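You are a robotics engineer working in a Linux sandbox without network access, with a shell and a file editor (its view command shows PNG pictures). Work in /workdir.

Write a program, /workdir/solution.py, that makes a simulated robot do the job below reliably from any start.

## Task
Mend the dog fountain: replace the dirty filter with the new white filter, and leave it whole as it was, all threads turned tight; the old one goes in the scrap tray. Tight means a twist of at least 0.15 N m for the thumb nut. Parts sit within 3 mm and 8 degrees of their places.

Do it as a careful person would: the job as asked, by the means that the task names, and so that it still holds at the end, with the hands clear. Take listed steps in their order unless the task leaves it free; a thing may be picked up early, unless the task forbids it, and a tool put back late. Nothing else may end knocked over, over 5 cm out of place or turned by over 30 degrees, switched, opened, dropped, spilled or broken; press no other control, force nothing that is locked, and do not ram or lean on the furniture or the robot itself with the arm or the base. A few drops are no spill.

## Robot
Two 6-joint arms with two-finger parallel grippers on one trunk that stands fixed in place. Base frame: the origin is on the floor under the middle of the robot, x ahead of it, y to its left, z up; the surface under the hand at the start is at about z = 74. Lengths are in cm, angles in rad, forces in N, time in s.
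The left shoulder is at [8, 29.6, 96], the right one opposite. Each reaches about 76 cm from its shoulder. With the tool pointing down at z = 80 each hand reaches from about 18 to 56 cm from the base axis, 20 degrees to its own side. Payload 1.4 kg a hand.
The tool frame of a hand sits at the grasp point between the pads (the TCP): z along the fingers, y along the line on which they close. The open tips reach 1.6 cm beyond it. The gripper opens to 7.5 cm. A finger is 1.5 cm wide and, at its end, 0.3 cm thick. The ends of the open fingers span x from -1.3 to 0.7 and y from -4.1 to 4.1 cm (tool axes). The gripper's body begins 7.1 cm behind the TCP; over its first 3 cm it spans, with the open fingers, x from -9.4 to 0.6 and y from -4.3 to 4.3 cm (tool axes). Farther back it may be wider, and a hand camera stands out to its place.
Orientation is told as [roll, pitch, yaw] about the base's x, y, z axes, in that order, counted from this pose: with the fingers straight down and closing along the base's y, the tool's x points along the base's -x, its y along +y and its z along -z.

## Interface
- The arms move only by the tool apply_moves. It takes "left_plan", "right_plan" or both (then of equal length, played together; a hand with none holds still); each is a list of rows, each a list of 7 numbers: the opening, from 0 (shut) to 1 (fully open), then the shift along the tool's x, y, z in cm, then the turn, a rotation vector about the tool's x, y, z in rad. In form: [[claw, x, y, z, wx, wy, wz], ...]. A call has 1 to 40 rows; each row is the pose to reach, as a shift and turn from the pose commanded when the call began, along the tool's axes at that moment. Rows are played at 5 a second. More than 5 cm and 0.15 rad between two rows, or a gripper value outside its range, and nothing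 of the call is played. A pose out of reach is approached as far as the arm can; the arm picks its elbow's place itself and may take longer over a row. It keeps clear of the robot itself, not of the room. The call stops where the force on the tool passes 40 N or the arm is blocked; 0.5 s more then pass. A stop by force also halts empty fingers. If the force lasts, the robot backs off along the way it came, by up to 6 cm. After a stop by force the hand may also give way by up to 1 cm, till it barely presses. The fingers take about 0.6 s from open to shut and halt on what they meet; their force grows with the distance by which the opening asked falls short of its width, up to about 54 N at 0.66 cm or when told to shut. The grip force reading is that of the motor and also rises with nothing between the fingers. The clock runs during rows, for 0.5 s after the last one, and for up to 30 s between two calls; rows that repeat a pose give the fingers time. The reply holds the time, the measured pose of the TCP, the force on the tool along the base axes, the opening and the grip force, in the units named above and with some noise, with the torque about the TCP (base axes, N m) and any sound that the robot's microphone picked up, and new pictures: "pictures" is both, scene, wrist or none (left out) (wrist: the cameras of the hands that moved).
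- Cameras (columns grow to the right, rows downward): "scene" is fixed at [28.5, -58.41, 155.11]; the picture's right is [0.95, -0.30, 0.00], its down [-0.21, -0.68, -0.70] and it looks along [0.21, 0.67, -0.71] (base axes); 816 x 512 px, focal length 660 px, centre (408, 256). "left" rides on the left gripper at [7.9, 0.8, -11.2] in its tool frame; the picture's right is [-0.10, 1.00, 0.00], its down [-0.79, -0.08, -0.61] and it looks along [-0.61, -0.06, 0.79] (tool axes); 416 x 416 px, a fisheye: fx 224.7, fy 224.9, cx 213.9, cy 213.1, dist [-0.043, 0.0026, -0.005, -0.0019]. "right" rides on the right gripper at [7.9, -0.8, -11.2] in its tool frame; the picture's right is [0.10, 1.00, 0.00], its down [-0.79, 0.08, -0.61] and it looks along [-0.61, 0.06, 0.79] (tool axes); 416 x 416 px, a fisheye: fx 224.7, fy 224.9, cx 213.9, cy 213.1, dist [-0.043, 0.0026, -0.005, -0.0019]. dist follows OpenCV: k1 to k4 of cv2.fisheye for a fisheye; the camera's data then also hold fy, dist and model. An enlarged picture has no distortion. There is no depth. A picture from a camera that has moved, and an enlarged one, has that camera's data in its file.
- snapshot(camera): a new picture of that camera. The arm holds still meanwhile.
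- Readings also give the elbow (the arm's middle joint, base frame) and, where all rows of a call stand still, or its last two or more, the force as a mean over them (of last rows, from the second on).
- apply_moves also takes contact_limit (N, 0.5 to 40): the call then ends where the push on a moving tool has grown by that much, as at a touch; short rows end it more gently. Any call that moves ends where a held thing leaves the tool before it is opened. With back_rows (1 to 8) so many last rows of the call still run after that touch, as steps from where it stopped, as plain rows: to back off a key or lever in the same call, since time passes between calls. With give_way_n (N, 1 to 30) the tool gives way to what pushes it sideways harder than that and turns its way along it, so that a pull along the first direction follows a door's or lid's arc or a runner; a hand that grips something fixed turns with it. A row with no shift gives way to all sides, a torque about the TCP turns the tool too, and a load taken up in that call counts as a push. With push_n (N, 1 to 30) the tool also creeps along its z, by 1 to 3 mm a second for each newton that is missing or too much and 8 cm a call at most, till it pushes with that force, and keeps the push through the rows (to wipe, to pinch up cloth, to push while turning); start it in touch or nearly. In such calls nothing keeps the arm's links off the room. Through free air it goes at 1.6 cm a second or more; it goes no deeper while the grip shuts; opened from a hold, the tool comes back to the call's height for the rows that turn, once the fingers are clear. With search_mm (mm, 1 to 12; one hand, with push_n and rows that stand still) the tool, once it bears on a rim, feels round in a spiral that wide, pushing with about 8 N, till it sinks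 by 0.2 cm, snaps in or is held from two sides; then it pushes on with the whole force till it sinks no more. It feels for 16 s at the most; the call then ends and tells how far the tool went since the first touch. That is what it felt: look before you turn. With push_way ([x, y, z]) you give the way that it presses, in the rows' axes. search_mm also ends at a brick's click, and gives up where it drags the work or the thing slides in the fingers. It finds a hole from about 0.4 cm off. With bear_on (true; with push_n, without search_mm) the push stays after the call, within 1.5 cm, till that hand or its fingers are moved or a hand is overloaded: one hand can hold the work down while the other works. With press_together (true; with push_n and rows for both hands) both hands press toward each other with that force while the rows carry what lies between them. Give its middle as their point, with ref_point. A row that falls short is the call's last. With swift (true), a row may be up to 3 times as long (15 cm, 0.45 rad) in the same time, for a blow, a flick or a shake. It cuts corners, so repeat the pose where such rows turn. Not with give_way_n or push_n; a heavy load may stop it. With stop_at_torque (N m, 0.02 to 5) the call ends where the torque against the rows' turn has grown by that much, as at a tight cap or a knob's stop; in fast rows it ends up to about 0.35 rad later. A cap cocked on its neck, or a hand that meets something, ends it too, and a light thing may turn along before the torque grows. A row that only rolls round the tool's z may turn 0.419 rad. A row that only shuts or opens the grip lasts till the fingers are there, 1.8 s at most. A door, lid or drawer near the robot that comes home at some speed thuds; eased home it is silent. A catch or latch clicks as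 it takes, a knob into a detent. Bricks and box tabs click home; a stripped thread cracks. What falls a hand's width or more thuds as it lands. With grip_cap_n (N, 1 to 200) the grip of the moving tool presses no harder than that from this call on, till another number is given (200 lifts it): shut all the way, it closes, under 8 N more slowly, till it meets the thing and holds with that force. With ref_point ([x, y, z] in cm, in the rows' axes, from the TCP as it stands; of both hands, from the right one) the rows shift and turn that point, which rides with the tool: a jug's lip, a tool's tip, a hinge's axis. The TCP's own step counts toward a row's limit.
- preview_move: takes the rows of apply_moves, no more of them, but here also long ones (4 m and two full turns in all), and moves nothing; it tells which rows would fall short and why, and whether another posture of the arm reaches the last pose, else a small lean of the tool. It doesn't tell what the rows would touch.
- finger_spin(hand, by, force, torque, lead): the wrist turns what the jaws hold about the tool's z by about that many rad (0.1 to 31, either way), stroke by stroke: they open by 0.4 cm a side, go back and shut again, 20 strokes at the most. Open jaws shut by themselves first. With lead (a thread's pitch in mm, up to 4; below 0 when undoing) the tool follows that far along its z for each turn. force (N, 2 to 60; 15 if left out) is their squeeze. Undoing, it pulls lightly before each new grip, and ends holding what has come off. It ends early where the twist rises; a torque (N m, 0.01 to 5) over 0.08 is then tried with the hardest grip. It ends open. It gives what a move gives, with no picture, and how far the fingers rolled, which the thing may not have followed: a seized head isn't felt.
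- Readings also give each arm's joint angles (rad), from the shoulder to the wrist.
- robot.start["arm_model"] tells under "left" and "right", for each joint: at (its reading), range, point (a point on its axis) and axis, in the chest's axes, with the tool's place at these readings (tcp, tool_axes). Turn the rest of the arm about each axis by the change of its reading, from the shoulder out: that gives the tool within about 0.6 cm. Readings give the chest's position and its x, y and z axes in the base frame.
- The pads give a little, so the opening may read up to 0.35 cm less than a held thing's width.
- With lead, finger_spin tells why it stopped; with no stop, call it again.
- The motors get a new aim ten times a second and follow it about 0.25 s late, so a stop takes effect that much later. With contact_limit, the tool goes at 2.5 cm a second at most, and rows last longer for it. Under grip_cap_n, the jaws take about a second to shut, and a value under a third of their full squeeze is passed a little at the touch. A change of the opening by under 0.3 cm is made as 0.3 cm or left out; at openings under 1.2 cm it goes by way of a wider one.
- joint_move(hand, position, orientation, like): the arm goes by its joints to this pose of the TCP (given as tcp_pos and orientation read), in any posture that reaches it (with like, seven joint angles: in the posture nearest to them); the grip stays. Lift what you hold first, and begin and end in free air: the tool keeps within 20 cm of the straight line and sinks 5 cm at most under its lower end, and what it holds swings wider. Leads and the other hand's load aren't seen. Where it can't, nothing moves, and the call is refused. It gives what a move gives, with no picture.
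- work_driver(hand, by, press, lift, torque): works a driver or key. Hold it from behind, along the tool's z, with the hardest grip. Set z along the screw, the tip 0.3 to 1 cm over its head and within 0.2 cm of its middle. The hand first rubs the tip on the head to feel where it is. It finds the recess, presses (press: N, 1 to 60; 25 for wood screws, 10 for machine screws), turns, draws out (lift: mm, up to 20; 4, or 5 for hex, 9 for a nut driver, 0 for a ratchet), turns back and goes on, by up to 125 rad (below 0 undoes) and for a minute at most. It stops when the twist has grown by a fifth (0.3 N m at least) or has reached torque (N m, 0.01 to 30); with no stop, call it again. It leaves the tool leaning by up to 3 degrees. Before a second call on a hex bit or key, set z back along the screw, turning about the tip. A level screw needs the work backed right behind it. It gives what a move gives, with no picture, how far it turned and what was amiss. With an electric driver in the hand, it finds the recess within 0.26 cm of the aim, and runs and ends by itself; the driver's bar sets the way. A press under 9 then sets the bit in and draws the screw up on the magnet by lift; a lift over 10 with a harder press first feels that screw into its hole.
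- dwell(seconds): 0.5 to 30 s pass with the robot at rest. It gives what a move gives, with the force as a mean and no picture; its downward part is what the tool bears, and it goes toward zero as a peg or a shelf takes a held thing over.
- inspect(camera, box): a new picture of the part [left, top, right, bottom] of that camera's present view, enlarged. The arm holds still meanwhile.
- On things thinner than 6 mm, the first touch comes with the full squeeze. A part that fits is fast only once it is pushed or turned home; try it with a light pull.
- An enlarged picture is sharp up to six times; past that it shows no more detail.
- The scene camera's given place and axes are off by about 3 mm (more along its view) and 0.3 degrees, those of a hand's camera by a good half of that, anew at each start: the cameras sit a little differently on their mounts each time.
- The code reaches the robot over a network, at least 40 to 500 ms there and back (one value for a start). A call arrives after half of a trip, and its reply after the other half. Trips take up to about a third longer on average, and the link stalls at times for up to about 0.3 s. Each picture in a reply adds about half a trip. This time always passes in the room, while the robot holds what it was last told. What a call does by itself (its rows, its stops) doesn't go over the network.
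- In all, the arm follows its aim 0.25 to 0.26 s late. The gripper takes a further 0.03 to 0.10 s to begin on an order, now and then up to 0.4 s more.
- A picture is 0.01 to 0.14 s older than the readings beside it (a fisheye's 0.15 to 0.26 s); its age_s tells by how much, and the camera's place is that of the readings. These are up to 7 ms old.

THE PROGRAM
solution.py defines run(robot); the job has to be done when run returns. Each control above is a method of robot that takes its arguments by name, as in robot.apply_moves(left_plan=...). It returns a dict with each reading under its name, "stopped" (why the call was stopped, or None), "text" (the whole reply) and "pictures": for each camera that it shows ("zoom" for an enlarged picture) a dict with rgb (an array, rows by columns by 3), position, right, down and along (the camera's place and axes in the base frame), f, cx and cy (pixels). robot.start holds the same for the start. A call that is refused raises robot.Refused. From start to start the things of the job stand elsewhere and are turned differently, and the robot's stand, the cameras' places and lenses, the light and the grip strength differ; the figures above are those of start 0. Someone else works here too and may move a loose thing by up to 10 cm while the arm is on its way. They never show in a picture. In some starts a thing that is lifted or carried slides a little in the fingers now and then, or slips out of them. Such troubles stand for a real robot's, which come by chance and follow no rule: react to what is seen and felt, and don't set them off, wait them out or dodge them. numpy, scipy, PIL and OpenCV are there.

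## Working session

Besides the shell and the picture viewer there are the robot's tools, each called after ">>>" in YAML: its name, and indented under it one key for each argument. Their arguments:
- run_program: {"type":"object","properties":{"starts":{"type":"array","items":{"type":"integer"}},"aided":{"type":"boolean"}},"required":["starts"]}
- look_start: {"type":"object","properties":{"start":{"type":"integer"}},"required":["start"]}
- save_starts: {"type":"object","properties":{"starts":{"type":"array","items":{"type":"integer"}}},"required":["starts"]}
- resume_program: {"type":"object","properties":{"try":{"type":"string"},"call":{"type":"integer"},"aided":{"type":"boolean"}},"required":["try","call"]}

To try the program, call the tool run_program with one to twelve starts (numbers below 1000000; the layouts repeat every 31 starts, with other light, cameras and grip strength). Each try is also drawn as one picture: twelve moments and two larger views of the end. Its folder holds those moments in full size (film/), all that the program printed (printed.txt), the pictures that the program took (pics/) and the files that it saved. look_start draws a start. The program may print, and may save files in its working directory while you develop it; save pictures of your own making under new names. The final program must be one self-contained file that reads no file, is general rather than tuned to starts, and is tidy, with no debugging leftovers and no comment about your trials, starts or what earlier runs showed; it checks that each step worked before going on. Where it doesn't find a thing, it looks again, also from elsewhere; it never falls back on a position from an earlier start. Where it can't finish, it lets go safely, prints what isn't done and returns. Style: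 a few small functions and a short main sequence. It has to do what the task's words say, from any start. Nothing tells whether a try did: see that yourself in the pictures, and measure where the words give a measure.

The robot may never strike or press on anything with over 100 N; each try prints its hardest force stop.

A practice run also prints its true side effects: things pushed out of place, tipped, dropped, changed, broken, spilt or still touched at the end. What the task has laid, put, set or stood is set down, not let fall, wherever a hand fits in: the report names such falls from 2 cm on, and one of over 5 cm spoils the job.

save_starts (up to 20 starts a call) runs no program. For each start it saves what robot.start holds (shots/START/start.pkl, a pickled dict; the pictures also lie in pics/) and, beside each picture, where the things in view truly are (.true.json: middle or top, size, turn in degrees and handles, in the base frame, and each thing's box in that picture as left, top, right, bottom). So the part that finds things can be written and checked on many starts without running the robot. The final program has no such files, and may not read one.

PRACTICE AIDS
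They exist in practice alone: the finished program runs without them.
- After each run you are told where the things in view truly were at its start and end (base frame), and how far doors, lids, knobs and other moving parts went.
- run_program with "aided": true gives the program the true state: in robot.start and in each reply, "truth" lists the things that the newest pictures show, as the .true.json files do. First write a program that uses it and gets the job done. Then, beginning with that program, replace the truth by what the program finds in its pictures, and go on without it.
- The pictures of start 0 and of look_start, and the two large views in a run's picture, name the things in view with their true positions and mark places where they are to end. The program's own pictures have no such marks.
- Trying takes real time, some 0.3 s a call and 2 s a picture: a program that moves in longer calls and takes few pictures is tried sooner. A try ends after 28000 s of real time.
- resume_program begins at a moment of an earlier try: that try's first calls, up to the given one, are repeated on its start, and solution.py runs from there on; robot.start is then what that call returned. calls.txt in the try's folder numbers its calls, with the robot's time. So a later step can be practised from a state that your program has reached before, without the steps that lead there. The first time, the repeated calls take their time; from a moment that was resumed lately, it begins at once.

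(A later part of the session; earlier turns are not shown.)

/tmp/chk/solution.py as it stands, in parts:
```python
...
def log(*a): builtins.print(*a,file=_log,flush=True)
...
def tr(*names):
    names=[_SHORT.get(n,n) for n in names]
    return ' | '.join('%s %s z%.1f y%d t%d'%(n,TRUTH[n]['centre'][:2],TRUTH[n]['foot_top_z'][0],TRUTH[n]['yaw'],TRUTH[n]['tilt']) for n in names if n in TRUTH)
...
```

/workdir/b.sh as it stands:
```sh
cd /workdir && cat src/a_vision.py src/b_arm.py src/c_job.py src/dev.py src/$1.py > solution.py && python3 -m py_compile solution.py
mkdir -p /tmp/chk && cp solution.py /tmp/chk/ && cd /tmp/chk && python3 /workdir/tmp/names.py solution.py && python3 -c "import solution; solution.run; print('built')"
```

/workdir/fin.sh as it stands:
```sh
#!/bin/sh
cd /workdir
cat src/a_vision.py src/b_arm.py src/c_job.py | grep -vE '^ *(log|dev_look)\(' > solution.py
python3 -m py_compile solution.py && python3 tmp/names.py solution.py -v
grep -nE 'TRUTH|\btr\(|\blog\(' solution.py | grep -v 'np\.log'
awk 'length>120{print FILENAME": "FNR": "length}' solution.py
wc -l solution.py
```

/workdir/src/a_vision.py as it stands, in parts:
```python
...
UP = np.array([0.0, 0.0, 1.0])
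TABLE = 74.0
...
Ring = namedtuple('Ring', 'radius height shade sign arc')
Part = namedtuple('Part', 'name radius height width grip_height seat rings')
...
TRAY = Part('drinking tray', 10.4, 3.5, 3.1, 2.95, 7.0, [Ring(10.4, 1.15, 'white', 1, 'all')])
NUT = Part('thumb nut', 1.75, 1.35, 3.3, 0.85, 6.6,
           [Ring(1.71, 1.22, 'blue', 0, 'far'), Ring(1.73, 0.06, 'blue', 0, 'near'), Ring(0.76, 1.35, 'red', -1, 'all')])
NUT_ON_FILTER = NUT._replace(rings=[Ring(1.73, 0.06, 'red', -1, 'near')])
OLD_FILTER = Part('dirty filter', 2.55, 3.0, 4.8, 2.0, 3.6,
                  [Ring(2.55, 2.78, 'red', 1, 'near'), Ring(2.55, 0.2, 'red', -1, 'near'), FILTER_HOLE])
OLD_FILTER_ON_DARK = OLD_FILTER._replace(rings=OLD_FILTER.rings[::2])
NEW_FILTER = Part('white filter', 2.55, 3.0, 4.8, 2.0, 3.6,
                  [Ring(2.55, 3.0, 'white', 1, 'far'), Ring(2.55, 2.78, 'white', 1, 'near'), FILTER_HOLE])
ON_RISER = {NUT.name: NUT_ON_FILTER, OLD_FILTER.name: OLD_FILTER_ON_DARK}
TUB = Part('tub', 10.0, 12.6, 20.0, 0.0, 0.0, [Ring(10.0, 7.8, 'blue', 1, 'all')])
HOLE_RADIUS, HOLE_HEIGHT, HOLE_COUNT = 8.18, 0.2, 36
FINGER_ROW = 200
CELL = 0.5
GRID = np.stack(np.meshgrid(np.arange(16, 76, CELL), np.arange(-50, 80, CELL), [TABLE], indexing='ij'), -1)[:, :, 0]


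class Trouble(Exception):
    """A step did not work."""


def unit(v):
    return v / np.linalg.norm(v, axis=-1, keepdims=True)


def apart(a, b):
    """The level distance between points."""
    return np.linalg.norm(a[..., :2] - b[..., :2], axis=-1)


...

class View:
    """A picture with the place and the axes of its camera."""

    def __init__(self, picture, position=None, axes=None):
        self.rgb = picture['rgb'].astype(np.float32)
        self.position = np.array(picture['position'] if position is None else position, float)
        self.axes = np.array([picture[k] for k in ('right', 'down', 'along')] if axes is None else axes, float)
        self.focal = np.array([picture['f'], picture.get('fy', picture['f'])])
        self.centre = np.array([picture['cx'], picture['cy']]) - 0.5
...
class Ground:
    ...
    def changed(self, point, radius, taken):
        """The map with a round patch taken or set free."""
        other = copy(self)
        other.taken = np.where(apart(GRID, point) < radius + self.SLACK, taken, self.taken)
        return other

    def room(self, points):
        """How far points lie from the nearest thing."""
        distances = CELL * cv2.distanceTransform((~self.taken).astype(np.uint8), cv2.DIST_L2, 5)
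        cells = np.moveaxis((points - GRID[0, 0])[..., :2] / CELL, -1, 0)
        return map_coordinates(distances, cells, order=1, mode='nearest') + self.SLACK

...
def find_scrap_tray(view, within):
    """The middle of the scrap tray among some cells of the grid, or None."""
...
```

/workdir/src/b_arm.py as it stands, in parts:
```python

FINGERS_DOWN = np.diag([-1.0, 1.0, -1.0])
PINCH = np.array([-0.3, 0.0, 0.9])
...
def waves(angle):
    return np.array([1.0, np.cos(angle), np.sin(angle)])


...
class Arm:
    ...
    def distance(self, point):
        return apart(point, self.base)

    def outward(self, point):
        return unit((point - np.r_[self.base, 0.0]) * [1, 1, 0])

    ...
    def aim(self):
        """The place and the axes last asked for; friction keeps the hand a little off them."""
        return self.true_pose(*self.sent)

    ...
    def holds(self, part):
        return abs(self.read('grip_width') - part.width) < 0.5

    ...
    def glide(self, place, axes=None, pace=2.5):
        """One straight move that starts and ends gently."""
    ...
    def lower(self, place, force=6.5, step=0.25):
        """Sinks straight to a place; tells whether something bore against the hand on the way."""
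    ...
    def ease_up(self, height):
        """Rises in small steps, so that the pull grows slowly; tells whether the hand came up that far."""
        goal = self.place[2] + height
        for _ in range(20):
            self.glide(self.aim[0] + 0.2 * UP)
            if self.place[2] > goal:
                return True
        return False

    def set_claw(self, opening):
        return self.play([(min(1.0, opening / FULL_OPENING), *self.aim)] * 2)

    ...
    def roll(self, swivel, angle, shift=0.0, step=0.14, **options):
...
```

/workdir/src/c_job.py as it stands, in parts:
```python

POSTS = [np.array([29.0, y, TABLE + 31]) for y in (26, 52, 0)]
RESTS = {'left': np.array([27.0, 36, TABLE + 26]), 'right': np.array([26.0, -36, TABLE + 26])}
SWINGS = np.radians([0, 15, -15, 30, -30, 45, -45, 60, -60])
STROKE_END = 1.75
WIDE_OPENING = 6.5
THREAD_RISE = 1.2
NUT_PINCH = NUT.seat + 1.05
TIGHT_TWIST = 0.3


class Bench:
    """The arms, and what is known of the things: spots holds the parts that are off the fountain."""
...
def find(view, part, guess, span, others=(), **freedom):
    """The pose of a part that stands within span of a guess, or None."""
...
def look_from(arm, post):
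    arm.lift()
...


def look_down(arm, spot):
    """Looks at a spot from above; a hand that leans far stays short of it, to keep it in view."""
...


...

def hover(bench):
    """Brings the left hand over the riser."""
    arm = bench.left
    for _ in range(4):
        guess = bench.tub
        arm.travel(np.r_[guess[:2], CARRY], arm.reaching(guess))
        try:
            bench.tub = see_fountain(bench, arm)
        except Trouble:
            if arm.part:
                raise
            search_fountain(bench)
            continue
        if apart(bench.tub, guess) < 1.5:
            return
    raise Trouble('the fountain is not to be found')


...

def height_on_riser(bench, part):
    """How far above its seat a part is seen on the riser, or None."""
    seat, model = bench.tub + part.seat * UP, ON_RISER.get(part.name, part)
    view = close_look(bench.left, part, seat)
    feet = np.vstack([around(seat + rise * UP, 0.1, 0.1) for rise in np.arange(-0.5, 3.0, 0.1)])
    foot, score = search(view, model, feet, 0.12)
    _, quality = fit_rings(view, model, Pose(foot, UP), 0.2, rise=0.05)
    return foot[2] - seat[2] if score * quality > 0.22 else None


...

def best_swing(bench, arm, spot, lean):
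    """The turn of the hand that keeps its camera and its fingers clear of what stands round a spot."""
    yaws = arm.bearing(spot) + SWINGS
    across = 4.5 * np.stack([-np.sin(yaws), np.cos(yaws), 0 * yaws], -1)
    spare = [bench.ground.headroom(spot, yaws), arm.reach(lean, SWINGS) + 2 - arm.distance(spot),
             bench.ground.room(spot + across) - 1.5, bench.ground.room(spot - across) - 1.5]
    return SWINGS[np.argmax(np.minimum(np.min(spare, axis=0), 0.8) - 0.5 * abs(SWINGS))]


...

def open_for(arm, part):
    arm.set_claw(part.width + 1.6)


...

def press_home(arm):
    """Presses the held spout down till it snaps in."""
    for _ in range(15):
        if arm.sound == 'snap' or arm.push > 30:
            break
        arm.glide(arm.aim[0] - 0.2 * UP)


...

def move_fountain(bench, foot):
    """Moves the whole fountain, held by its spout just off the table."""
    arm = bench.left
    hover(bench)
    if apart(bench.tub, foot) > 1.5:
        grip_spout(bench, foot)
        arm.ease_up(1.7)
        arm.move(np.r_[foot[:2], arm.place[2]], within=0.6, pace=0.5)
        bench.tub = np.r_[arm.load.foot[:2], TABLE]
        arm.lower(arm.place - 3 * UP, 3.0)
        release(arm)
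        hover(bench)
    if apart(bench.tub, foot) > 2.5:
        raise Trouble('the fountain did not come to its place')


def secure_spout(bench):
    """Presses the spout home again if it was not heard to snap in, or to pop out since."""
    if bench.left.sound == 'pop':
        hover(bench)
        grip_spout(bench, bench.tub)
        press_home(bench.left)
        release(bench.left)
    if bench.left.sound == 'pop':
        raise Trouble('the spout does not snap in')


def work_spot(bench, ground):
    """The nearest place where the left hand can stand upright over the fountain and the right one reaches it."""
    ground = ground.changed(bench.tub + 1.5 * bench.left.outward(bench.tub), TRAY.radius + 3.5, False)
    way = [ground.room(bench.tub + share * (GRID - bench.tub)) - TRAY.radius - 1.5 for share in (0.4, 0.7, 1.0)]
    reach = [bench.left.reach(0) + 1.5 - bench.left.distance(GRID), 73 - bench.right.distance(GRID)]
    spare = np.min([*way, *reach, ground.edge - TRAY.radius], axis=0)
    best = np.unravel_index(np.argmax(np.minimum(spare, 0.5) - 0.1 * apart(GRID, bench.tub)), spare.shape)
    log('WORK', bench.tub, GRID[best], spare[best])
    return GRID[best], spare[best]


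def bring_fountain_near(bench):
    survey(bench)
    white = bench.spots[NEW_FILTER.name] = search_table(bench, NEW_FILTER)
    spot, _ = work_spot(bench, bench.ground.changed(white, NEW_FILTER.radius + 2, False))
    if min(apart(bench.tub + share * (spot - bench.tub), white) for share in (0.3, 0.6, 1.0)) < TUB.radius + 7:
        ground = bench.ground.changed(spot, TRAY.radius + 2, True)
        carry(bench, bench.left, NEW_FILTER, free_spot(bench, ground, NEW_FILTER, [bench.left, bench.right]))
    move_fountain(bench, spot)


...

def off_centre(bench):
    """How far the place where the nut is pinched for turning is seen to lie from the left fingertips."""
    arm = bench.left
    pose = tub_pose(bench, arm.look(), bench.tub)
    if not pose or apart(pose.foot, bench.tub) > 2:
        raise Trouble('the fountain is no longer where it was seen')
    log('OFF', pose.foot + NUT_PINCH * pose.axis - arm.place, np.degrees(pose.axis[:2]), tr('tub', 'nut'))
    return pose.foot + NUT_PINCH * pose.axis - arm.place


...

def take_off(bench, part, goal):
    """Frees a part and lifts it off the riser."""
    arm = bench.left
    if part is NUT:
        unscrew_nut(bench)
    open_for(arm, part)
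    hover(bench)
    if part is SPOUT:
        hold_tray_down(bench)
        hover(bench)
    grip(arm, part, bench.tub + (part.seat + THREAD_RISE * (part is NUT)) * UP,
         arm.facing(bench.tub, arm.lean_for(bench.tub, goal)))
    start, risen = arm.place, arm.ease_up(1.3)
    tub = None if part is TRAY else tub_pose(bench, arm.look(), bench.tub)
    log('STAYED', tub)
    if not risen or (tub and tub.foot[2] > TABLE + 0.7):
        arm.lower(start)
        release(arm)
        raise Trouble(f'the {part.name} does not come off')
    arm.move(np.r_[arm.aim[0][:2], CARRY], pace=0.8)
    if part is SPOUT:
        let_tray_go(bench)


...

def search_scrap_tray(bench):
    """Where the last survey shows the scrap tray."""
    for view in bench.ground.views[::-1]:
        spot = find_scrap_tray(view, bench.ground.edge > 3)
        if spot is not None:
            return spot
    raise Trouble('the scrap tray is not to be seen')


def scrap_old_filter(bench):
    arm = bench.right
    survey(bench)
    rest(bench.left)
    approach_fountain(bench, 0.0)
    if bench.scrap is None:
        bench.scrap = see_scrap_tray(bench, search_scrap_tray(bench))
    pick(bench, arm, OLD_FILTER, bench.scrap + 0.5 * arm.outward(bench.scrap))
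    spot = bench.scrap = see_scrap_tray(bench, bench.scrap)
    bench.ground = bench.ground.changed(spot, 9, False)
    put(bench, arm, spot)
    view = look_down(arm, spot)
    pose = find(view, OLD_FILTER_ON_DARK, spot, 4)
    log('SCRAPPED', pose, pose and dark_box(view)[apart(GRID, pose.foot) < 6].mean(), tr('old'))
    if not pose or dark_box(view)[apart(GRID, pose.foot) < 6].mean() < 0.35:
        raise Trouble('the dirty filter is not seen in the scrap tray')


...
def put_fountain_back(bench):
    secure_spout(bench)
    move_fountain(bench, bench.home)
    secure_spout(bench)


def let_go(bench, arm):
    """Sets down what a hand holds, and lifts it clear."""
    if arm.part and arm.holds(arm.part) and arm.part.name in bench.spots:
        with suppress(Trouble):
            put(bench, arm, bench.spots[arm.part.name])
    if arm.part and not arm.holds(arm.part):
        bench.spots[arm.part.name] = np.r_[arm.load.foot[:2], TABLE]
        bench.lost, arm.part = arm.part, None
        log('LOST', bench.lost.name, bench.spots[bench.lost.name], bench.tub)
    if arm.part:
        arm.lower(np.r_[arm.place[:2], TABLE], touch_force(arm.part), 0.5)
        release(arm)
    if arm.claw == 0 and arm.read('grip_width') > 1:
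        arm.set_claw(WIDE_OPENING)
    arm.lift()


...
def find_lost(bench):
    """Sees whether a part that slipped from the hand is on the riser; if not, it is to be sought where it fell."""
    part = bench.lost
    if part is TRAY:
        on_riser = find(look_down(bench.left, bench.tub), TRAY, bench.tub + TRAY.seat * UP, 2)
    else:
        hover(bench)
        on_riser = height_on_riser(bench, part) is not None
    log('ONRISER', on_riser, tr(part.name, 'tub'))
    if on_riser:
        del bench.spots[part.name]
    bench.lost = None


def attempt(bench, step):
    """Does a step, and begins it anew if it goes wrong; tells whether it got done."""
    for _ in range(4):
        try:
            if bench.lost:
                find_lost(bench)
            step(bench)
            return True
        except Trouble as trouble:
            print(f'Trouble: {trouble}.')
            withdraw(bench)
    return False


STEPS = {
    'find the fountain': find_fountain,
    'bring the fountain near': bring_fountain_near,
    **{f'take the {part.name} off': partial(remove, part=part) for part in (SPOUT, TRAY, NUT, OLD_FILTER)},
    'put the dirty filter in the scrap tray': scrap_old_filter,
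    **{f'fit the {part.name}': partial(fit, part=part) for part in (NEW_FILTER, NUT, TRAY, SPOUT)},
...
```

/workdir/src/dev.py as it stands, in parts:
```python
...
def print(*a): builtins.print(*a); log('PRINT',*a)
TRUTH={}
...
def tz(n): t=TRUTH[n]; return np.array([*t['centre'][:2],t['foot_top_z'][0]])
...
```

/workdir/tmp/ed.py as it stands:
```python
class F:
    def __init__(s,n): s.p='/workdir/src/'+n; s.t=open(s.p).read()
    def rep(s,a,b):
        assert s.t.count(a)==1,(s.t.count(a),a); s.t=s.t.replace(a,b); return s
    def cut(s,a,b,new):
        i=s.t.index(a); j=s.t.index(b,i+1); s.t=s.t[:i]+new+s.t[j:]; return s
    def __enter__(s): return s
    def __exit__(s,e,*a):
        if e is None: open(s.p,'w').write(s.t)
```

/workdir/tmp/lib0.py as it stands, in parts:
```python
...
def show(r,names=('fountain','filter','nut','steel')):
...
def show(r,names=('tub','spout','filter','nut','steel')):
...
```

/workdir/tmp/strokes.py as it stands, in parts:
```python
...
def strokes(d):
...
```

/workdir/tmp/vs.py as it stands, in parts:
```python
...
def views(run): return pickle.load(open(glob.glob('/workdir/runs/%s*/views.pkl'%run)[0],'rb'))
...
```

```bash
cd /workdir && cat > tmp/e2.py <<'E'
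from ed import F
with F('a_vision.py') as f:
    f.rep('''NUT = Part('thumb nut', 1.75, 1.35, 3.3, 0.85, 6.6,
           [Ring(1.71, 1.22, 'blue', 0, 'far'), Ring(1.73, 0.06, 'blue', 0, 'near'), Ring(0.76, 1.35, 'red', -1, 'all')])
NUT_ON_FILTER = NUT._replace(rings=[Ring(1.73, 0.06, 'red', -1, 'near')])
''','''NUT = Part('thumb nut', 1.75, 1.35, 3.3, 0.85, 6.6,
           [Ring(1.71, 1.22, 'blue', 0, 'far'), Ring(1.73, 0.06, 'blue', 0, 'near'),
            Ring(0.76, 1.35, 'red', -1, 'all')])
''')
    f.rep("OLD_FILTER_ON_DARK = OLD_FILTER._replace(rings=OLD_FILTER.rings[::2])\n","")
    f.rep("ON_RISER = {NUT.name: NUT_ON_FILTER, OLD_FILTER.name: OLD_FILTER_ON_DARK}\n","")
    f.rep('''HOLE_RADIUS, HOLE_HEIGHT, HOLE_COUNT = 8.18, 0.2, 36
FINGER_ROW = 200
''','''HOLE_RADIUS, HOLE_HEIGHT, HOLE_COUNT = 8.18, 0.2, 36

# Against other grounds than the table, other rings show.
NUT_ON_FILTER = NUT._replace(rings=[Ring(1.73, 0.06, 'red', -1, 'near')])
OLD_FILTER_ON_DARK = OLD_FILTER._replace(rings=OLD_FILTER.rings[::2])
ON_RISER = {NUT.name: NUT_ON_FILTER, OLD_FILTER.name: OLD_FILTER_ON_DARK}

FINGER_ROW = 200
''')
    f.rep("def unit(v):","# ---- Geometry\n\ndef unit(v):")
    f.rep("class View:","# ---- Finding things in pictures\n\nclass View:")
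with F('b_arm.py') as f:
    f.rep("FINGERS_DOWN = np.diag","# ---- The arms\n\nFINGERS_DOWN = np.diag")
with F('c_job.py') as f:
    f.rep("POSTS = [np","# ---- Looking about\n\nPOSTS = [np")
    f.rep("RESTS = {","RIGHT_POST = np.array([29.0, -20, TABLE + 31])\nRESTS = {")
    f.rep('''SWINGS = np.radians([0, 15, -15, 30, -30, 45, -45, 60, -60])
STROKE_END = 1.75
WIDE_OPENING = 6.5
THREAD_RISE = 1.2
NUT_PINCH = NUT.seat + 1.05
TIGHT_TWIST = 0.3
''','')
    f.rep("def best_swing(","# ---- Choosing places\n\nSWINGS = np.radians([0, 15, -15, 30, -30, 45, -45, 60, -60])\n\n\ndef best_swing(")
    # move work_spot among the places
    i=f.t.index("def work_spot("); j=f.t.index("def bring_fountain_near")
    f.t=f.t[:i]+f.t[j:]
    f.rep("def open_for(",'''def work_spot(bench, ground):
    """The nearest place where the left hand can stand upright over the fountain and the right one reaches it."""
    ground = ground.changed(bench.tub + 1.5 * bench.left.outward(bench.tub), TRAY.radius + 3.5, False)
    way = [ground.room(bench.tub + share * (GRID - bench.tub)) - TRAY.radius - 1.5 for share in (0.4, 0.7, 1.0)]
    reach = [bench.left.reach(0) + 1.5 - bench.left.distance(GRID), 73 - bench.right.distance(GRID)]
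    spare = np.min([*way, *reach, ground.edge - TRAY.radius], axis=0)
    return GRID[np.unravel_index(np.argmax(np.minimum(spare, 0.5) - 0.1 * apart(GRID, bench.tub)), spare.shape)]


# ---- Picking and placing

def open_for(''')
    f.rep("spot, _ = work_spot(","spot = work_spot(")
    f.rep("def press_home(","# ---- The fountain as a whole\n\ndef press_home(")
    f.rep("def off_centre(",'''# ---- The thumb nut

STROKE_END = 1.75
WIDE_OPENING = 6.5
THREAD_RISE = 1.2
NUT_PINCH = NUT.seat + 1.05
TIGHT_TWIST = 0.3


def off_centre(''')
    f.rep("def take_off(","# ---- Taking parts off and fitting them\n\ndef take_off(")
    f.rep("def let_go(","# ---- The job\n\ndef let_go(")
    f.cut("def height_on_riser(","    view = close_look",'''def height_on_riser(bench, part):
    """How far above its seat a part is seen to sit level on the riser, or None."""
    if part is TRAY:
        pose = find(look_down(bench.left, bench.tub), TRAY, bench.tub + TRAY.seat * UP, 2)
        return pose.foot[2] - TABLE - TRAY.seat if pose and pose.axis[2] > np.cos(0.08) else None
    hover(bench)
    seat, model = bench.tub + part.seat * UP, ON_RISER.get(part.name, part)
''')
    f.rep('''    hover(bench)
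    height = 0.0 if part is TRAY else height_on_riser(bench, part)
''','''    height = height_on_riser(bench, part)
''')
    f.cut("    part = bench.lost\n","    bench.lost = None",'''    if height_on_riser(bench, bench.lost) is not None:
        del bench.spots[bench.lost.name]
    log('ONRISER', bench.lost.name not in bench.spots, tr(bench.lost.name, 'tub'))
''')
    f.rep('''        arm.ease_up(1.7)
''','''        if not arm.ease_up(1.7) or arm.sound == 'pop':
            raise Trouble('the fountain does not come up by its spout')
''')
    f.rep("except Trouble as trouble:","except (Trouble, ValueError) as trouble:")
    f.cut("def search_scrap_tray(bench):","def scrap_old_filter",'''def search_scrap_tray(bench):
    """Where the last survey shows the scrap tray, or else a look from the right hand's side."""
    for view in (*bench.ground.views[::-1], None):
        spot = find_scrap_tray(view or look_from(bench.right, RIGHT_POST), bench.ground.edge > 3)
        if spot is not None:
            return spot
    raise Trouble('the scrap tray is not to be seen')


''')
E
PYTHONPATH=tmp:$PYTHONPATH python3 tmp/e2.py; sh fin.sh; grep -h -B1 "move_fountain/move" runs/034_start*/log.txt | grep -c ease_up;  grep -h "move_fountain/ease_up" runs/034_start79/log.txt | cut -c1-140 | head -24; for d in runs/03[24]_*; do grep -c "move_fountain/ease_up" $d/log.txt; done | tr '\n' ' '
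```

```text
unused local headroom back
unused local search_table free
unused ['partial', 'fit', 'run']
1313 solution.py
20
  #37 t59 l bring_fountain_near/move_fountain/ease_up [55.46 24.38 87.  ] [ -0.1 -24.6  -5.8] F [-8.   0.6 -2.6] Tz 0.08 w 4.39  
  #38 t60 l bring_fountain_near/move_fountain/ease_up [55.48 24.46 87.04] [ -0.  -24.4  -5.8] F [-7.6 -1.3 -5.1] Tz 0.05 w 4.39  
  #39 t61 l bring_fountain_near/move_fountain/ease_up [55.44 24.43 87.08] [ -0.  -24.3  -6. ] F [-5.5 -0.1 -6.9] Tz 0.03 w 4.39  
  #40 t62 l bring_fountain_near/move_fountain/ease_up [55.12 24.44 87.19] [  0.  -23.5  -6. ] F [-8.   0.9 -7.2] Tz 0.02 w 4.39  
  #41 t63 l bring_fountain_near/move_fountain/ease_up [54.98 24.51 87.27] [  0.1 -23.1  -6. ] F [-6.8  0.3 -8.2] Tz -0.01 w 4.39  
  #42 t64 l bring_fountain_near/move_fountain/ease_up [54.92 24.52 87.32] [  0.1 -22.9  -5.9] F [-5.1  1.4 -8.3] Tz 0.0 w 4.39  
  #43 t65 l bring_fountain_near/move_fountain/ease_up [54.89 24.54 87.36] [  0.1 -22.9  -5.9] F [-4.1  0.3 -9.8] Tz 0.02 w 4.39  
  #44 t66 l bring_fountain_near/move_fountain/ease_up [54.76 24.56 87.53] [  0.1 -22.5  -5.9] F [-0.9  0.3 -9.4] Tz 0.02 w 4.39  
  #45 t67 l bring_fountain_near/move_fountain/ease_up [54.74 24.53 87.65] [  0.1 -22.4  -6. ] F [ -3.7  -0.3 -10.2] Tz 0.03 w 4.39  
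  #46 t68 l bring_fountain_near/move_fountain/ease_up [54.73 24.58 87.74] [  0.1 -22.4  -5.8] F [ -2.6   0.3 -10.3] Tz 0.04 w 4.39  
  #47 t69 l bring_fountain_near/move_fountain/ease_up [54.84 24.6  88.03] [  0.  -22.4  -5.8] F [ -4.    0.8 -10. ] Tz 0.08 w 4.39  
  #48 t70 l bring_fountain_near/move_fountain/ease_up [54.83 24.57 88.19] [  0.  -22.4  -5.8] F [ -2.    0.  -10.4] Tz 0.03 w 4.39  
  #49 t71 l bring_fountain_near/move_fountain/ease_up [54.72 24.56 88.26] [  0.1 -22.3  -5.9] F [  0.9   0.4 -10.8] Tz -0.01 w 4.39  
  #50 t72 l bring_fountain_near/move_fountain/ease_up [54.69 24.54 88.43] [  0.1 -22.1  -5.9] F [  0.   -0.2 -10.7] Tz 0.01 w 4.39  
  #51 t73 l bring_fountain_near/move_fountain/ease_up [54.81 24.57 88.73] [  0.1 -22.3  -5.8] F [ -1.    0.1 -10.5] Tz 0.03 w 4.39  
  #957 t1536 l put_fountain_back/move_fountain/ease_up [49.12 25.87 87.11] [ -0.4 -24.8  -5.3] F [-4.7  0.6 -0.7] Tz -0.01 w 4.39  
  #958 t1537 l put_fountain_back/move_fountain/ease_up [49.13 25.91 87.16] [ -0.4 -24.7  -5.2] F [-5.8 -0.3 -5.3] Tz 0.03 w 4.39  
  #959 t1538 l put_fountain_back/move_fountain/ease_up [48.96 25.98 87.25] [ -0.3 -24.2  -5.2] F [-5.4  1.2 -8.3] Tz -0.03 w 4.39  
  #960 t1539 l put_fountain_back/move_fountain/ease_up [48.79 26.04 87.28] [ -0.3 -23.8  -5.2] F [-5.7  0.3 -7.3] Tz -0.02 w 4.39  
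  #961 t1540 l put_fountain_back/move_fountain/ease_up [48.59 25.96 87.35] [ -0.2 -23.2  -5.3] F [-4.1  0.4 -9.4] Tz 0.0 w 4.39  
  #962 t1541 l put_fountain_back/move_fountain/ease_up [48.43 26.01 87.47] [ -0.3 -22.8  -5.2] F [-1.1  0.1 -9. ] Tz 0.01 w 4.39  
  #963 t1542 l put_fountain_back/move_fountain/ease_up [48.35 25.98 87.54] [ -0.2 -22.6  -5.3] F [-1.7  0.  -9.7] Tz -0.04 w 4.39  
  #964 t1543 l put_fountain_back/move_fountain/ease_up [48.38 25.97 87.69] [ -0.2 -22.5  -5.3] F [ -2.1   0.2 -10.2] Tz -0.01 w 4.39  
  #965 t1544 l put_fountain_back/move_fountain/ease_up [48.38 26.01 87.8 ] [ -0.2 -22.4  -5.1] F [ 4.  -0.3 -8.9] Tz -0.02 w 4.39  
29 29 15 28 30 0 30 28 29 28 30 0 30 30 0 0 30 30 31 29 29 31 30 30 
```

```bash
cd /workdir && cat > tmp/e2.py <<'E'
from ed import F
with F('b_arm.py') as f:
    f.rep("for _ in range(20):\n            self.glide(self.aim[0] + 0.2","for _ in range(22):\n            self.glide(self.aim[0] + 0.2")
with F('c_job.py') as f:
    i=f.t.index("def secure_spout("); j=f.t.index("def bring_fountain_near")
    s=f.t[i:j]; f.t=f.t[:i]+f.t[j:]
    f.rep("def move_fountain(",s+"def move_fountain(")
    f.rep('''    arm = bench.left
    hover(bench)
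    if apart(bench.tub, foot) > 1.5:''','''    arm = bench.left
    secure_spout(bench)
    hover(bench)
    if apart(bench.tub, foot) > 1.5:''')
    f.rep('''    if apart(bench.tub, foot) > 2.5:
        raise Trouble('the fountain did not come to its place')''','''    if apart(bench.tub, foot) > 2.5 or arm.sound == 'pop':
        raise Trouble('the fountain did not come to its place whole')''')
    f.rep('''    secure_spout(bench)
    move_fountain(bench, bench.home)
    secure_spout(bench)
''','''    move_fountain(bench, bench.home)
''')
E
PYTHONPATH=tmp:$PYTHONPATH python3 tmp/e2.py; sh b.sh none; cp -r src bak/src_2000
```

```text
built
```

>>> run_program:
  starts: [100,105,107,96,97,98,99,102,108,112,122,104]
  aided: true

```text
start 100: the program ran to its end; ended at 1762 s after 982 calls; force stops 0; side effects: none; picture: runs/035_start100/film.png
truly, at the start (base frame, cm): fountain tub middle [56.4, 21.9, 80.3], turned -97.0 degrees; white filter middle [50.7, 5.5, 75.5], turned -140.0 degrees; steel drinking tray middle [56.4, 21.9, 82.7], turned -97.0 degrees; fountain spout middle [56.4, 21.9, 86.1], turned -97.0 degrees; scrap top [53.2, -21.7, 74.4], turned -70.0 degrees; china owl middle [53.5, -6.0, 78.6], turned -79.0 degrees; china duck middle [41.5, 51.9, 77.6], turned -86.0 degrees; scrap tray middle [53.2, -21.7, 75.5], turned -70.0 degrees
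truly, at the end (base frame, cm): fountain tub middle [55.8, 22.3, 80.3], turned -98.0 degrees; steel drinking tray middle [55.9, 22.3, 82.7], turned -76.0 degrees; fountain spout middle [55.8, 22.3, 86.1], turned -99.0 degrees; dirty filter middle [53.4, -22.8, 75.9], turned -166.0 degrees; scrap top [53.2, -21.7, 74.4], turned -70.0 degrees; china duck middle [41.5, 51.9, 77.6], turned -86.0 degrees; scrap tray middle [53.2, -21.7, 75.5], turned -70.0 degrees
The fountain is mended.

start 105: the program ran to its end; ended at 1510 s after 959 calls; force stops 0; side effects: none; picture: runs/035_start105/film.png
truly, at the start (base frame, cm): fountain tub middle [49.2, 19.8, 80.3], turned -89.0 degrees; white filter middle [37.9, -2.3, 75.5], turned 77.0 degrees; steel drinking tray middle [49.2, 19.8, 82.7], turned -89.0 degrees; fountain spout middle [49.2, 19.8, 86.1], turned -89.0 degrees; scrap top [60.3, -16.8, 74.4], turned -69.0 degrees; china owl middle [48.5, -1.0, 78.6], turned -79.0 degrees; china duck middle [36.5, 56.9, 77.6], turned -86.0 degrees; scrap tray middle [60.3, -16.8, 75.5], turned -69.0 degrees
truly, at the end (base frame, cm): fountain tub middle [48.3, 21.1, 80.3], turned -91.0 degrees; steel drinking tray middle [48.4, 21.2, 82.7], turned -92.0 degrees; fountain spout middle [48.3, 21.1, 86.1], turned -91.0 degrees; dirty filter middle [60.0, -16.5, 75.9], turned 58.0 degrees; scrap top [60.3, -16.8, 74.4], turned -69.0 degrees
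The fountain is mended.

start 107: the program ran to its end; ended at 1477 s after 876 calls; force stops 0; side effects: none; picture: runs/035_start107/film.png
truly, at the start (base frame, cm): fountain tub middle [42.9, 29.7, 80.3], turned -69.0 degrees; white filter middle [40.9, 8.7, 75.5], turned 80.0 degrees; steel drinking tray middle [42.9, 29.7, 82.7], turned -69.0 degrees; fountain spout middle [42.9, 29.7, 86.1], turned -69.0 degrees; scrap top [41.5, -13.8, 74.4], turned -84.0 degrees; scrap tray middle [41.5, -13.8, 75.5], turned -84.0 degrees; china duck middle [36.5, 62.0, 77.6], turned -86.0 degrees; china owl middle [48.5, 4.0, 78.6], turned -79.0 degrees
truly, at the end (base frame, cm): fountain tub middle [43.3, 29.9, 80.3], turned -71.0 degrees; steel drinking tray middle [43.4, 29.9, 82.7], turned -70.0 degrees; fountain spout middle [43.3, 29.9, 86.1], turned -70.0 degrees; dirty filter middle [41.1, -14.7, 75.9], turned -133.0 degrees; scrap top [41.5, -13.8, 74.4], turned -84.0 degrees; china duck middle [36.5, 62.0, 77.6], turned -86.0 degrees; scrap tray middle [41.5, -13.8, 75.5], turned -84.0 degrees
The fountain is mended.

start 96: the program ran to its end; ended at 1717 s after 984 calls; force stops 0; side effects: none; picture: runs/035_start96/film.png
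truly, at the start (base frame, cm): fountain tub middle [56.6, 18.4, 80.3], turned -117.0 degrees; white filter middle [36.9, 7.2, 75.5], turned -40.0 degrees; steel drinking tray middle [56.6, 18.4, 82.7], turned -117.0 degrees; fountain spout middle [56.6, 18.4, 86.1], turned -117.0 degrees; scrap top [57.0, -18.7, 74.4], turned -87.0 degrees; china owl middle [48.5, -1.0, 78.6], turned -79.0 degrees; china duck middle [36.5, 56.9, 77.6], turned -86.0 degrees; scrap tray middle [57.0, -18.7, 75.5], turned -87.0 degrees
truly, at the end (base frame, cm): fountain tub middle [56.2, 18.9, 80.3], turned -127.0 degrees; steel drinking tray middle [56.2, 18.9, 82.7], turned -123.0 degrees; fountain spout middle [56.2, 18.9, 86.1], turned -120.0 degrees; dirty filter middle [56.6, -19.3, 75.9], turned 170.0 degrees; scrap top [57.0, -18.7, 74.4], turned -87.0 degrees; china duck middle [36.5, 56.9, 77.6], turned -86.0 degrees
The fountain is mended.

start 97: the program ran to its end; ended at 1551 s after 985 calls; force stops 0; side effects: none; picture: runs/035_start97/film.png
truly, at the start (base frame, cm): fountain tub middle [53.9, 19.9, 80.3], turned -102.0 degrees; white filter middle [36.8, -5.4, 75.5], turned -65.0 degrees; steel drinking tray middle [53.9, 19.9, 82.7], turned -102.0 degrees; fountain spout middle [53.9, 19.9, 86.1], turned -102.0 degrees; scrap top [59.1, -13.7, 74.4], turned -97.0 degrees; china duck middle [36.5, 51.9, 77.6], turned -86.0 degrees; china owl middle [48.5, -6.0, 78.6], turned -79.0 degrees; scrap tray middle [59.1, -13.7, 75.5], turned -97.0 degrees
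truly, at the end (base frame, cm): fountain tub middle [53.1, 20.2, 80.3], turned -105.0 degrees; steel drinking tray middle [53.2, 20.3, 82.7], turned -105.0 degrees; fountain spout middle [53.1, 20.2, 86.1], turned -105.0 degrees; dirty filter middle [58.9, -14.3, 75.9], turned -164.0 degrees; scrap top [59.1, -13.7, 74.4], turned -97.0 degrees; china owl middle [48.5, -6.0, 78.6], turned -79.0 degrees
The fountain is mended.

start 98: the program ran to its end; ended at 1647 s after 978 calls; force stops 0; side effects: none; picture: runs/035_start98/film.png
truly, at the start (base frame, cm): fountain tub middle [48.8, 36.9, 80.3], turned -121.0 degrees; white filter middle [38.0, 15.6, 75.5], turned 145.0 degrees; steel drinking tray middle [48.8, 36.9, 82.7], turned -121.0 degrees; fountain spout middle [48.8, 36.9, 86.1], turned -121.0 degrees; scrap top [55.0, -4.7, 74.4], turned -121.0 degrees; scrap tray middle [55.0, -4.7, 75.5], turned -121.0 degrees; china duck middle [36.5, 67.0, 77.6], turned -86.0 degrees; china owl middle [48.5, 9.0, 78.6], turned -79.0 degrees
truly, at the end (base frame, cm): fountain tub middle [47.8, 37.2, 80.3], turned -127.0 degrees; steel drinking tray middle [47.7, 37.2, 82.7], turned -111.0 degrees; fountain spout middle [47.8, 37.2, 86.1], turned -121.0 degrees; dirty filter middle [54.3, -5.4, 75.9], turned 167.0 degrees; scrap top [55.0, -4.7, 74.4], turned -121.0 degrees; china owl middle [48.5, 9.0, 78.6], turned -79.0 degrees; china duck middle [36.5, 67.0, 77.6], turned -86.0 degrees
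The fountain is mended.

start 99: the program ran to its end; ended at 1644 s after 1013 calls; force stops 0; side effects: none; picture: runs/035_start99/film.png
truly, at the start (base frame, cm): fountain tub middle [53.8, 23.0, 80.3], turned -52.0 degrees; white filter middle [37.3, 3.0, 75.5], turned -138.0 degrees; steel drinking tray middle [53.8, 23.0, 82.7], turned -52.0 degrees; fountain spout middle [53.8, 23.0, 86.1], turned -52.0 degrees; scrap top [53.4, -18.6, 74.4], turned -89.0 degrees; china owl middle [48.5, -6.0, 78.6], turned -79.0 degrees; china duck middle [36.5, 51.9, 77.6], turned -86.0 degrees; scrap tray middle [53.4, -18.6, 75.5], turned -89.0 degrees
truly, at the end (base frame, cm): fountain tub middle [52.7, 23.2, 80.3], turned -54.0 degrees; steel drinking tray middle [52.7, 23.2, 82.7], turned -52.0 degrees; fountain spout middle [52.7, 23.2, 86.1], turned -52.0 degrees; dirty filter middle [53.2, -18.9, 75.9], turned -117.0 degrees; scrap top [53.4, -18.6, 74.4], turned -89.0 degrees; scrap tray middle [53.4, -18.6, 75.5], turned -89.0 degrees; china owl middle [48.5, -6.0, 78.6], turned -79.0 degrees
Trouble: the white filter is no longer where it was seen.
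The fountain is mended.

start 102: the program ran to its end; ended at 1515 s after 888 calls; force stops 0; side effects: none; picture: runs/035_start102/film.png
truly, at the start (base frame, cm): fountain tub middle [48.3, 26.9, 80.3], turned -45.0 degrees; white filter middle [41.5, 4.0, 75.5], turned -90.0 degrees; steel drinking tray middle [48.3, 26.9, 82.7], turned -45.0 degrees; fountain spout middle [48.3, 26.9, 86.1], turned -45.0 degrees; scrap top [60.5, -17.4, 74.4], turned -96.0 degrees; china owl middle [48.5, -1.0, 78.6], turned -79.0 degrees; china duck middle [36.5, 56.9, 77.6], turned -86.0 degrees
truly, at the end (base frame, cm): fountain tub middle [48.7, 26.9, 80.3], turned -43.0 degrees; steel drinking tray middle [48.8, 26.9, 82.7], turned -46.0 degrees; fountain spout middle [48.7, 26.9, 86.1], turned -47.0 degrees; dirty filter middle [60.6, -17.5, 75.9], turned -114.0 degrees; scrap top [60.5, -17.3, 74.4], turned -96.0 degrees; china duck middle [36.5, 56.9, 77.6], turned -86.0 degrees
The fountain is mended.

start 108: the program ran to its end; ended at 1560 s after 994 calls; force stops 0; side effects: none; picture: runs/035_start108/film.png
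truly, at the start (base frame, cm): fountain tub middle [51.2, 26.6, 80.3], turned -115.0 degrees; white filter middle [49.1, 8.5, 75.5], turned 95.0 degrees; steel drinking tray middle [51.2, 26.6, 82.7], turned -115.0 degrees; fountain spout middle [51.2, 26.6, 86.1], turned -115.0 degrees; scrap top [66.9, -16.6, 74.4], turned -77.0 degrees; china owl middle [53.5, -1.0, 78.6], turned -79.0 degrees; china duck middle [41.5, 57.0, 77.6], turned -86.0 degrees
truly, at the end (base frame, cm): fountain tub middle [50.4, 26.9, 80.3], turned -115.0 degrees; steel drinking tray middle [50.4, 26.9, 82.7], turned -108.0 degrees; fountain spout middle [50.4, 26.9, 86.1], turned -116.0 degrees; dirty filter middle [65.7, -17.4, 75.9], turned -168.0 degrees; scrap top [66.9, -16.6, 74.4], turned -77.0 degrees; china duck middle [41.5, 57.0, 77.6], turned -86.0 degrees
The fountain is mended.

start 112: the program ran to its end; ended at 1642 s after 951 calls; force stops 0; side effects: none; picture: runs/035_start112/film.png
truly, at the start (base frame, cm): fountain tub middle [45.8, 20.4, 80.3], turned -92.0 degrees; white filter middle [44.6, 3.8, 75.5], turned -58.0 degrees; steel drinking tray middle [45.8, 20.4, 82.7], turned -92.0 degrees; fountain spout middle [45.8, 20.4, 86.1], turned -92.0 degrees; scrap top [46.7, -20.6, 74.4], turned -107.0 degrees; china owl middle [48.5, -6.0, 78.6], turned -79.0 degrees; china duck middle [36.5, 52.0, 77.6], turned -86.0 degrees; scrap tray middle [46.7, -20.6, 75.5], turned -107.0 degrees
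truly, at the end (base frame, cm): fountain tub middle [46.3, 20.2, 80.3], turned -93.0 degrees; steel drinking tray middle [46.4, 20.2, 82.7], turned -92.0 degrees; fountain spout middle [46.3, 20.2, 86.1], turned -92.0 degrees; dirty filter middle [46.7, -21.5, 75.9], turned -157.0 degrees; scrap top [46.8, -20.6, 74.4], turned -107.0 degrees; scrap tray middle [46.8, -20.6, 75.5], turned -107.0 degrees; china owl middle [48.5, -6.0, 78.6], turned -79.0 degrees
Trouble: the thumb nut is no longer where it was seen.
The fountain is mended.

start 122: the program ran to its end; ended at 1907 s after 1043 calls; force stops 0; side effects: none; picture: runs/035_start122/film.png
truly, at the start (base frame, cm): fountain tub middle [53.5, 37.0, 80.3], turned -33.0 degrees; white filter middle [35.7, 21.8, 75.5], turned 0.0 degrees; steel drinking tray middle [53.5, 37.0, 82.7], turned -33.0 degrees; fountain spout middle [53.5, 37.0, 86.1], turned -33.0 degrees; scrap top [40.6, -10.5, 74.4], turned -83.0 degrees; scrap tray middle [40.6, -10.5, 75.5], turned -83.0 degrees; china duck middle [36.5, 62.0, 77.6], turned -86.0 degrees; china owl middle [48.5, 4.0, 78.6], turned -79.0 degrees
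truly, at the end (base frame, cm): fountain tub middle [52.7, 37.1, 80.3], turned -72.0 degrees; steel drinking tray middle [52.7, 37.1, 82.7], turned -34.0 degrees; fountain spout middle [52.7, 37.1, 86.1], turned -34.0 degrees; dirty filter middle [40.7, -10.4, 75.9], turned -104.0 degrees; scrap top [40.6, -10.5, 74.4], turned -83.0 degrees; china duck middle [36.5, 62.0, 77.6], turned -86.0 degrees; scrap tray middle [40.6, -10.5, 75.5], turned -83.0 degrees; china owl middle [48.5, 4.0, 78.6], turned -79.0 degrees
The fountain is mended.

start 104: the program ran to its end; ended at 1590 s after 975 calls; force stops 0; side effects: none; picture: runs/035_start104/film.png
truly, at the start (base frame, cm): fountain tub middle [55.2, 18.8, 80.3], turned -116.0 degrees; white filter middle [43.1, -0.8, 75.5], turned -180.0 degrees; steel drinking tray middle [55.2, 18.8, 82.7], turned -116.0 degrees; fountain spout middle [55.2, 18.8, 86.1], turned -116.0 degrees; scrap top [55.2, -21.1, 74.4], turned -84.0 degrees; china owl middle [53.5, -6.0, 78.6], turned -79.0 degrees; china duck middle [41.5, 51.9, 77.6], turned -86.0 degrees; scrap tray middle [55.2, -21.1, 75.5], turned -84.0 degrees
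truly, at the end (base frame, cm): fountain tub middle [54.9, 19.5, 80.3], turned -123.0 degrees; steel drinking tray middle [55.0, 19.4, 82.7], turned -125.0 degrees; fountain spout middle [54.9, 19.5, 86.1], turned -119.0 degrees; dirty filter middle [55.1, -21.3, 75.9], turned 176.0 degrees; scrap top [55.2, -21.1, 74.4], turned -84.0 degrees; china duck middle [41.5, 51.9, 77.6], turned -86.0 degrees; scrap tray middle [55.2, -21.1, 75.5], turned -84.0 degrees
The fountain is mended.
```

```bash
cd /workdir; python3 tmp/strokes.py 035 | cut -c1-170; cat > tmp/q.py <<'E'
import sys; sys.path.insert(0,'/workdir/tmp')
from strokes import *
for d in sys.argv[1:]:
  print(d)
  for x in strokes('/workdir/runs/'+d):
    if x['kind']=='tight': print(x['end']['n'],'off',x['off'],'w',x['shut']['w'],x['end']['w'],'Fb',x['bear']['F'],'Fe',x['end']['F'],'T',x['end']['T'],'e',x['bear']['e'][:2],x['end']['e'],'dp',(x['end']['p']-x['bear']['p']),'d',x['d'],x['end']['stop'][:12])
E
python3 tmp/q.py 035_start122 | sed 's/  */ /g'
```

```text
035 100 unscr n13 Fb  8.2 Fe  8.1(min  6.5) tilt 0.6 yaw    2 max   1 mv 0.36 | tight n11 Fb  8.8 Fe  8.6(min  0.0) tilt 0.6 yaw   -1 max   1 mv 0.22
035 102 unscr n13 Fb  8.3 Fe  7.9(min  4.8) tilt 0.9 yaw    1 max   1 mv 0.10 | tight n11 Fb  7.5 Fe  5.7(min  1.2) tilt 1.3 yaw    2 max   2 mv 0.22
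035 104 unscr n13 Fb  7.5 Fe  7.1(min  5.9) tilt 1.0 yaw    1 max   1 mv 0.10 | tight n11 Fb  6.6 Fe  3.8(min  0.7) tilt 0.7 yaw   -1 max   1 mv 0.32
035 105 unscr n13 Fb 10.1 Fe  8.8(min  5.7) tilt 0.6 yaw    1 max   1 mv 0.36 | tight n11 Fb  7.8 Fe  7.3(min -0.7) tilt 0.9 yaw    2 max   1 mv 0.10
035 107 unscr n13 Fb  9.0 Fe  9.7(min  7.7) tilt 1.0 yaw    0 max   1 mv 0.10 | tight n11 Fb 10.0 Fe  5.8(min  0.2) tilt 0.6 yaw   -1 max   1 mv 0.14
035 108 unscr n13 Fb  9.7 Fe 10.2(min  7.9) tilt 0.8 yaw   -1 max   2 mv 0.28 | tight n11 Fb  9.9 Fe  7.3(min -0.2) tilt 0.7 yaw    1 max   1 mv 0.28
035 112 unscr n13 Fb  7.9 Fe  8.0(min  4.2) tilt 1.1 yaw    1 max   1 mv 0.14 | tight n11 Fb  7.8 Fe  5.9(min  0.3) tilt 0.8 yaw   -2 max   1 mv 0.30
035 122 unscr n13 Fb  9.3 Fe 10.1(min  7.6) tilt 0.9 yaw    0 max   1 mv 0.28 | tight n12 Fb  8.1 Fe  8.4(min  3.6) tilt 1.6 yaw  -36 max  13 mv 0.45
035 96  unscr n13 Fb  8.3 Fe  9.5(min  6.9) tilt 0.5 yaw   -1 max   1 mv 0.10 | tight n11 Fb  7.9 Fe  3.6(min  0.0) tilt 0.5 yaw    0 max   1 mv 0.20
035 97  unscr n13 Fb  7.3 Fe  8.0(min  5.8) tilt 1.1 yaw   -1 max   1 mv 0.32 | tight n11 Fb  8.6 Fe  5.5(min -0.1) tilt 0.6 yaw    0 max   1 mv 0.14
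035 98  unscr n13 Fb  8.9 Fe  8.4(min  7.3) tilt 0.8 yaw    0 max   1 mv 0.14 | tight n11 Fb 10.3 Fe  6.8(min  0.3) tilt 1.2 yaw   -3 max   1 mv 0.36
035 99  unscr n13 Fb  8.7 Fe  9.4(min  7.7) tilt 1.1 yaw    0 max   0 mv 0.14 | tight n11 Fb  7.4 Fe  4.7(min -0.5) tilt 0.9 yaw   -2 max   2 mv 0.32
035_start122
744 off [-0.03 0.02 -0.08] w 3.39 3.33 Fb [2.1 1.3 7. ] Fe [ 0. -1.7 5.1] T 0.06 e [-0.1 0.5] [ 0.1 -0.4 -99.5] dp [ 0.37 -0.57 -0.11] d [-0.1 0. -1. ] 
753 off [-0.04 -0.09 -0.11] w 3.42 3.42 Fb [0.6 0.9 8.7] Fe [ 0.8 -1.1 9.2] T 0.07 e [0. 0.2] [ 0.4 -0.4 -99.6] dp [ 0.36 -0.6 -0.15] d [0.1 0. 0. ] 
762 off [ 0.05 -0.1 -0.05] w 3.24 3.21 Fb [3.4 1.2 9.9] Fe [ 2. -2.3 8.3] T 0.06 e [0.1 0.4] [ 0.1 -1.6 -100.1] dp [ 0.32 -0.88 -0.14] d [-0.1 -0.4 -3. ] 
771 off [-0.06 -0.46 -0.09] w 3.42 3.42 Fb [-2.1 0.5 5.9] Fe [ 1.1 -2.1 9. ] T 0.06 e [0.3 0. ] [ -0.1 -1.6 -99.7] dp [ 0.33 -1.07 -0.14] d [ 0. -0.1 -1. ] 
780 off [-0.29 -0.59 -0.16] w 3.24 3.18 Fb [3.8 1.3 9. ] Fe [-2. -1. 8.2] T 0.07 e [0.3 0.1] [ 0.5 -1.6 -99.5] dp [ 0.4 -1.21 -0.14] d [ 0.1 0.1 -1. ] 
789 off [-0.02 -0.47 -0.02] w 3.42 3.42 Fb [-1.5 1.3 6. ] Fe [ 1.4 -5.1 9.1] T 0.09 e [ 0.2 -0. ] [ -0.2 -2.8 -99.8] dp [ 0.14 -1.73 -0.14] d [-0.2 -0.4 -7. ] 
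798 off [-0.19 -0.82 -0.02] w 3.24 3.18 Fb [3. 1.8 8.4] Fe [-7.3 -6.3 8.6] T 0.07 e [0.4 0.2] [ -0.4 -3. -99.9] dp [ 0.08 -1.83 -0.14] d [-0.1 0. -7. ] 
807 off [-0.21 -0.83 -0.06] w 3.39 3.39 Fb [4.3 2.7 8. ] Fe [-5.8 -5.4 9.8] T 0.14 e [0.3 0.3] [ -1.1 -2. -99.3] dp [-0.25 -1.23 -0.2 ] d [ -0.3 0.3 -13. ] 
816 off [-0.55 -0.42 -0.07] w 3.33 3.24 Fb [3.2 1. 8.1] Fe [-0.5 -3. 8.5] T 0.09 e [0.2 0. ] [ -0.2 -1.5 -99.4] dp [ 0.42 -1.03 -0.13] d [ 0.1 0.3 -1. ] 
825 off [-0.41 -0.2 0.01] w 3.39 3.36 Fb [0.7 0.3 8. ] Fe [-0.4 -2.3 8.3] T 0.07 e [0.4 0.4] [ -0.3 -0.9 -99.7] dp [ 0.32 -0.82 -0.11] d [ 0. -0.2 -2. ] 
834 off [-0.41 -0.43 -0.09] w 3.39 3.36 Fb [4.1 2. 8.3] Fe [ 0.1 -2.7 7.9] T 0.07 e [0.5 0.2] [ -0.2 -1.2 -99.5] dp [ 0.41 -0.83 -0.14] d [ 0.1 0.1 -1. ] 
843 off [-0.51 -0.33 -0.16] w 3.3 3.3 Fb [1.6 1. 7.6] Fe [5.7 2.3 3.6] T -0.26 e [0.2 0.2] [-0.1 0.7 81.2] dp [ 0.09 0.1 -0.02] d [-0.1 0. 1. ] stopped in r
```

```bash
cd /workdir && cat > src/t10.py <<'E'

GAIN=[0.6]
def grip_nut(bench, swivel, angle, hard):
    arm = bench.left
    arm.roll(swivel, angle)
    arm.glide(arm.aim[0] + off_centre(bench) * [GAIN[0], GAIN[0], 1.0])
    arm.set_claw(0)
    if not arm.holds(NUT): raise Trouble('the thumb nut was not caught')
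    if hard: arm.lower(arm.place - UP, 15)
    else: arm.glide(arm.aim[0] - 0.65 * UP)
    return arm.aim[0] - waves(angle) @ swivel.terms
def go(robot):
    bench=Bench(robot)
    for name in list(STEPS)[:4]: attempt(bench,STEPS[name])
    for g in (1.0,0.6,0.85):
        GAIN[0]=g
        for step in (unscrew_nut,tighten_nut):
            hover(bench); a=TRUTH['tub']['yaw']; p=tz('tub')
            attempt(bench,step); hover(bench)
            log('RES',g,step.__name__[:3],'yaw %.0f'%((TRUTH['tub']['yaw']-a+180)%360-180),'mv %.1f'%apart(tz('tub'),p))
E
sh b.sh t10
```

```text
built
```

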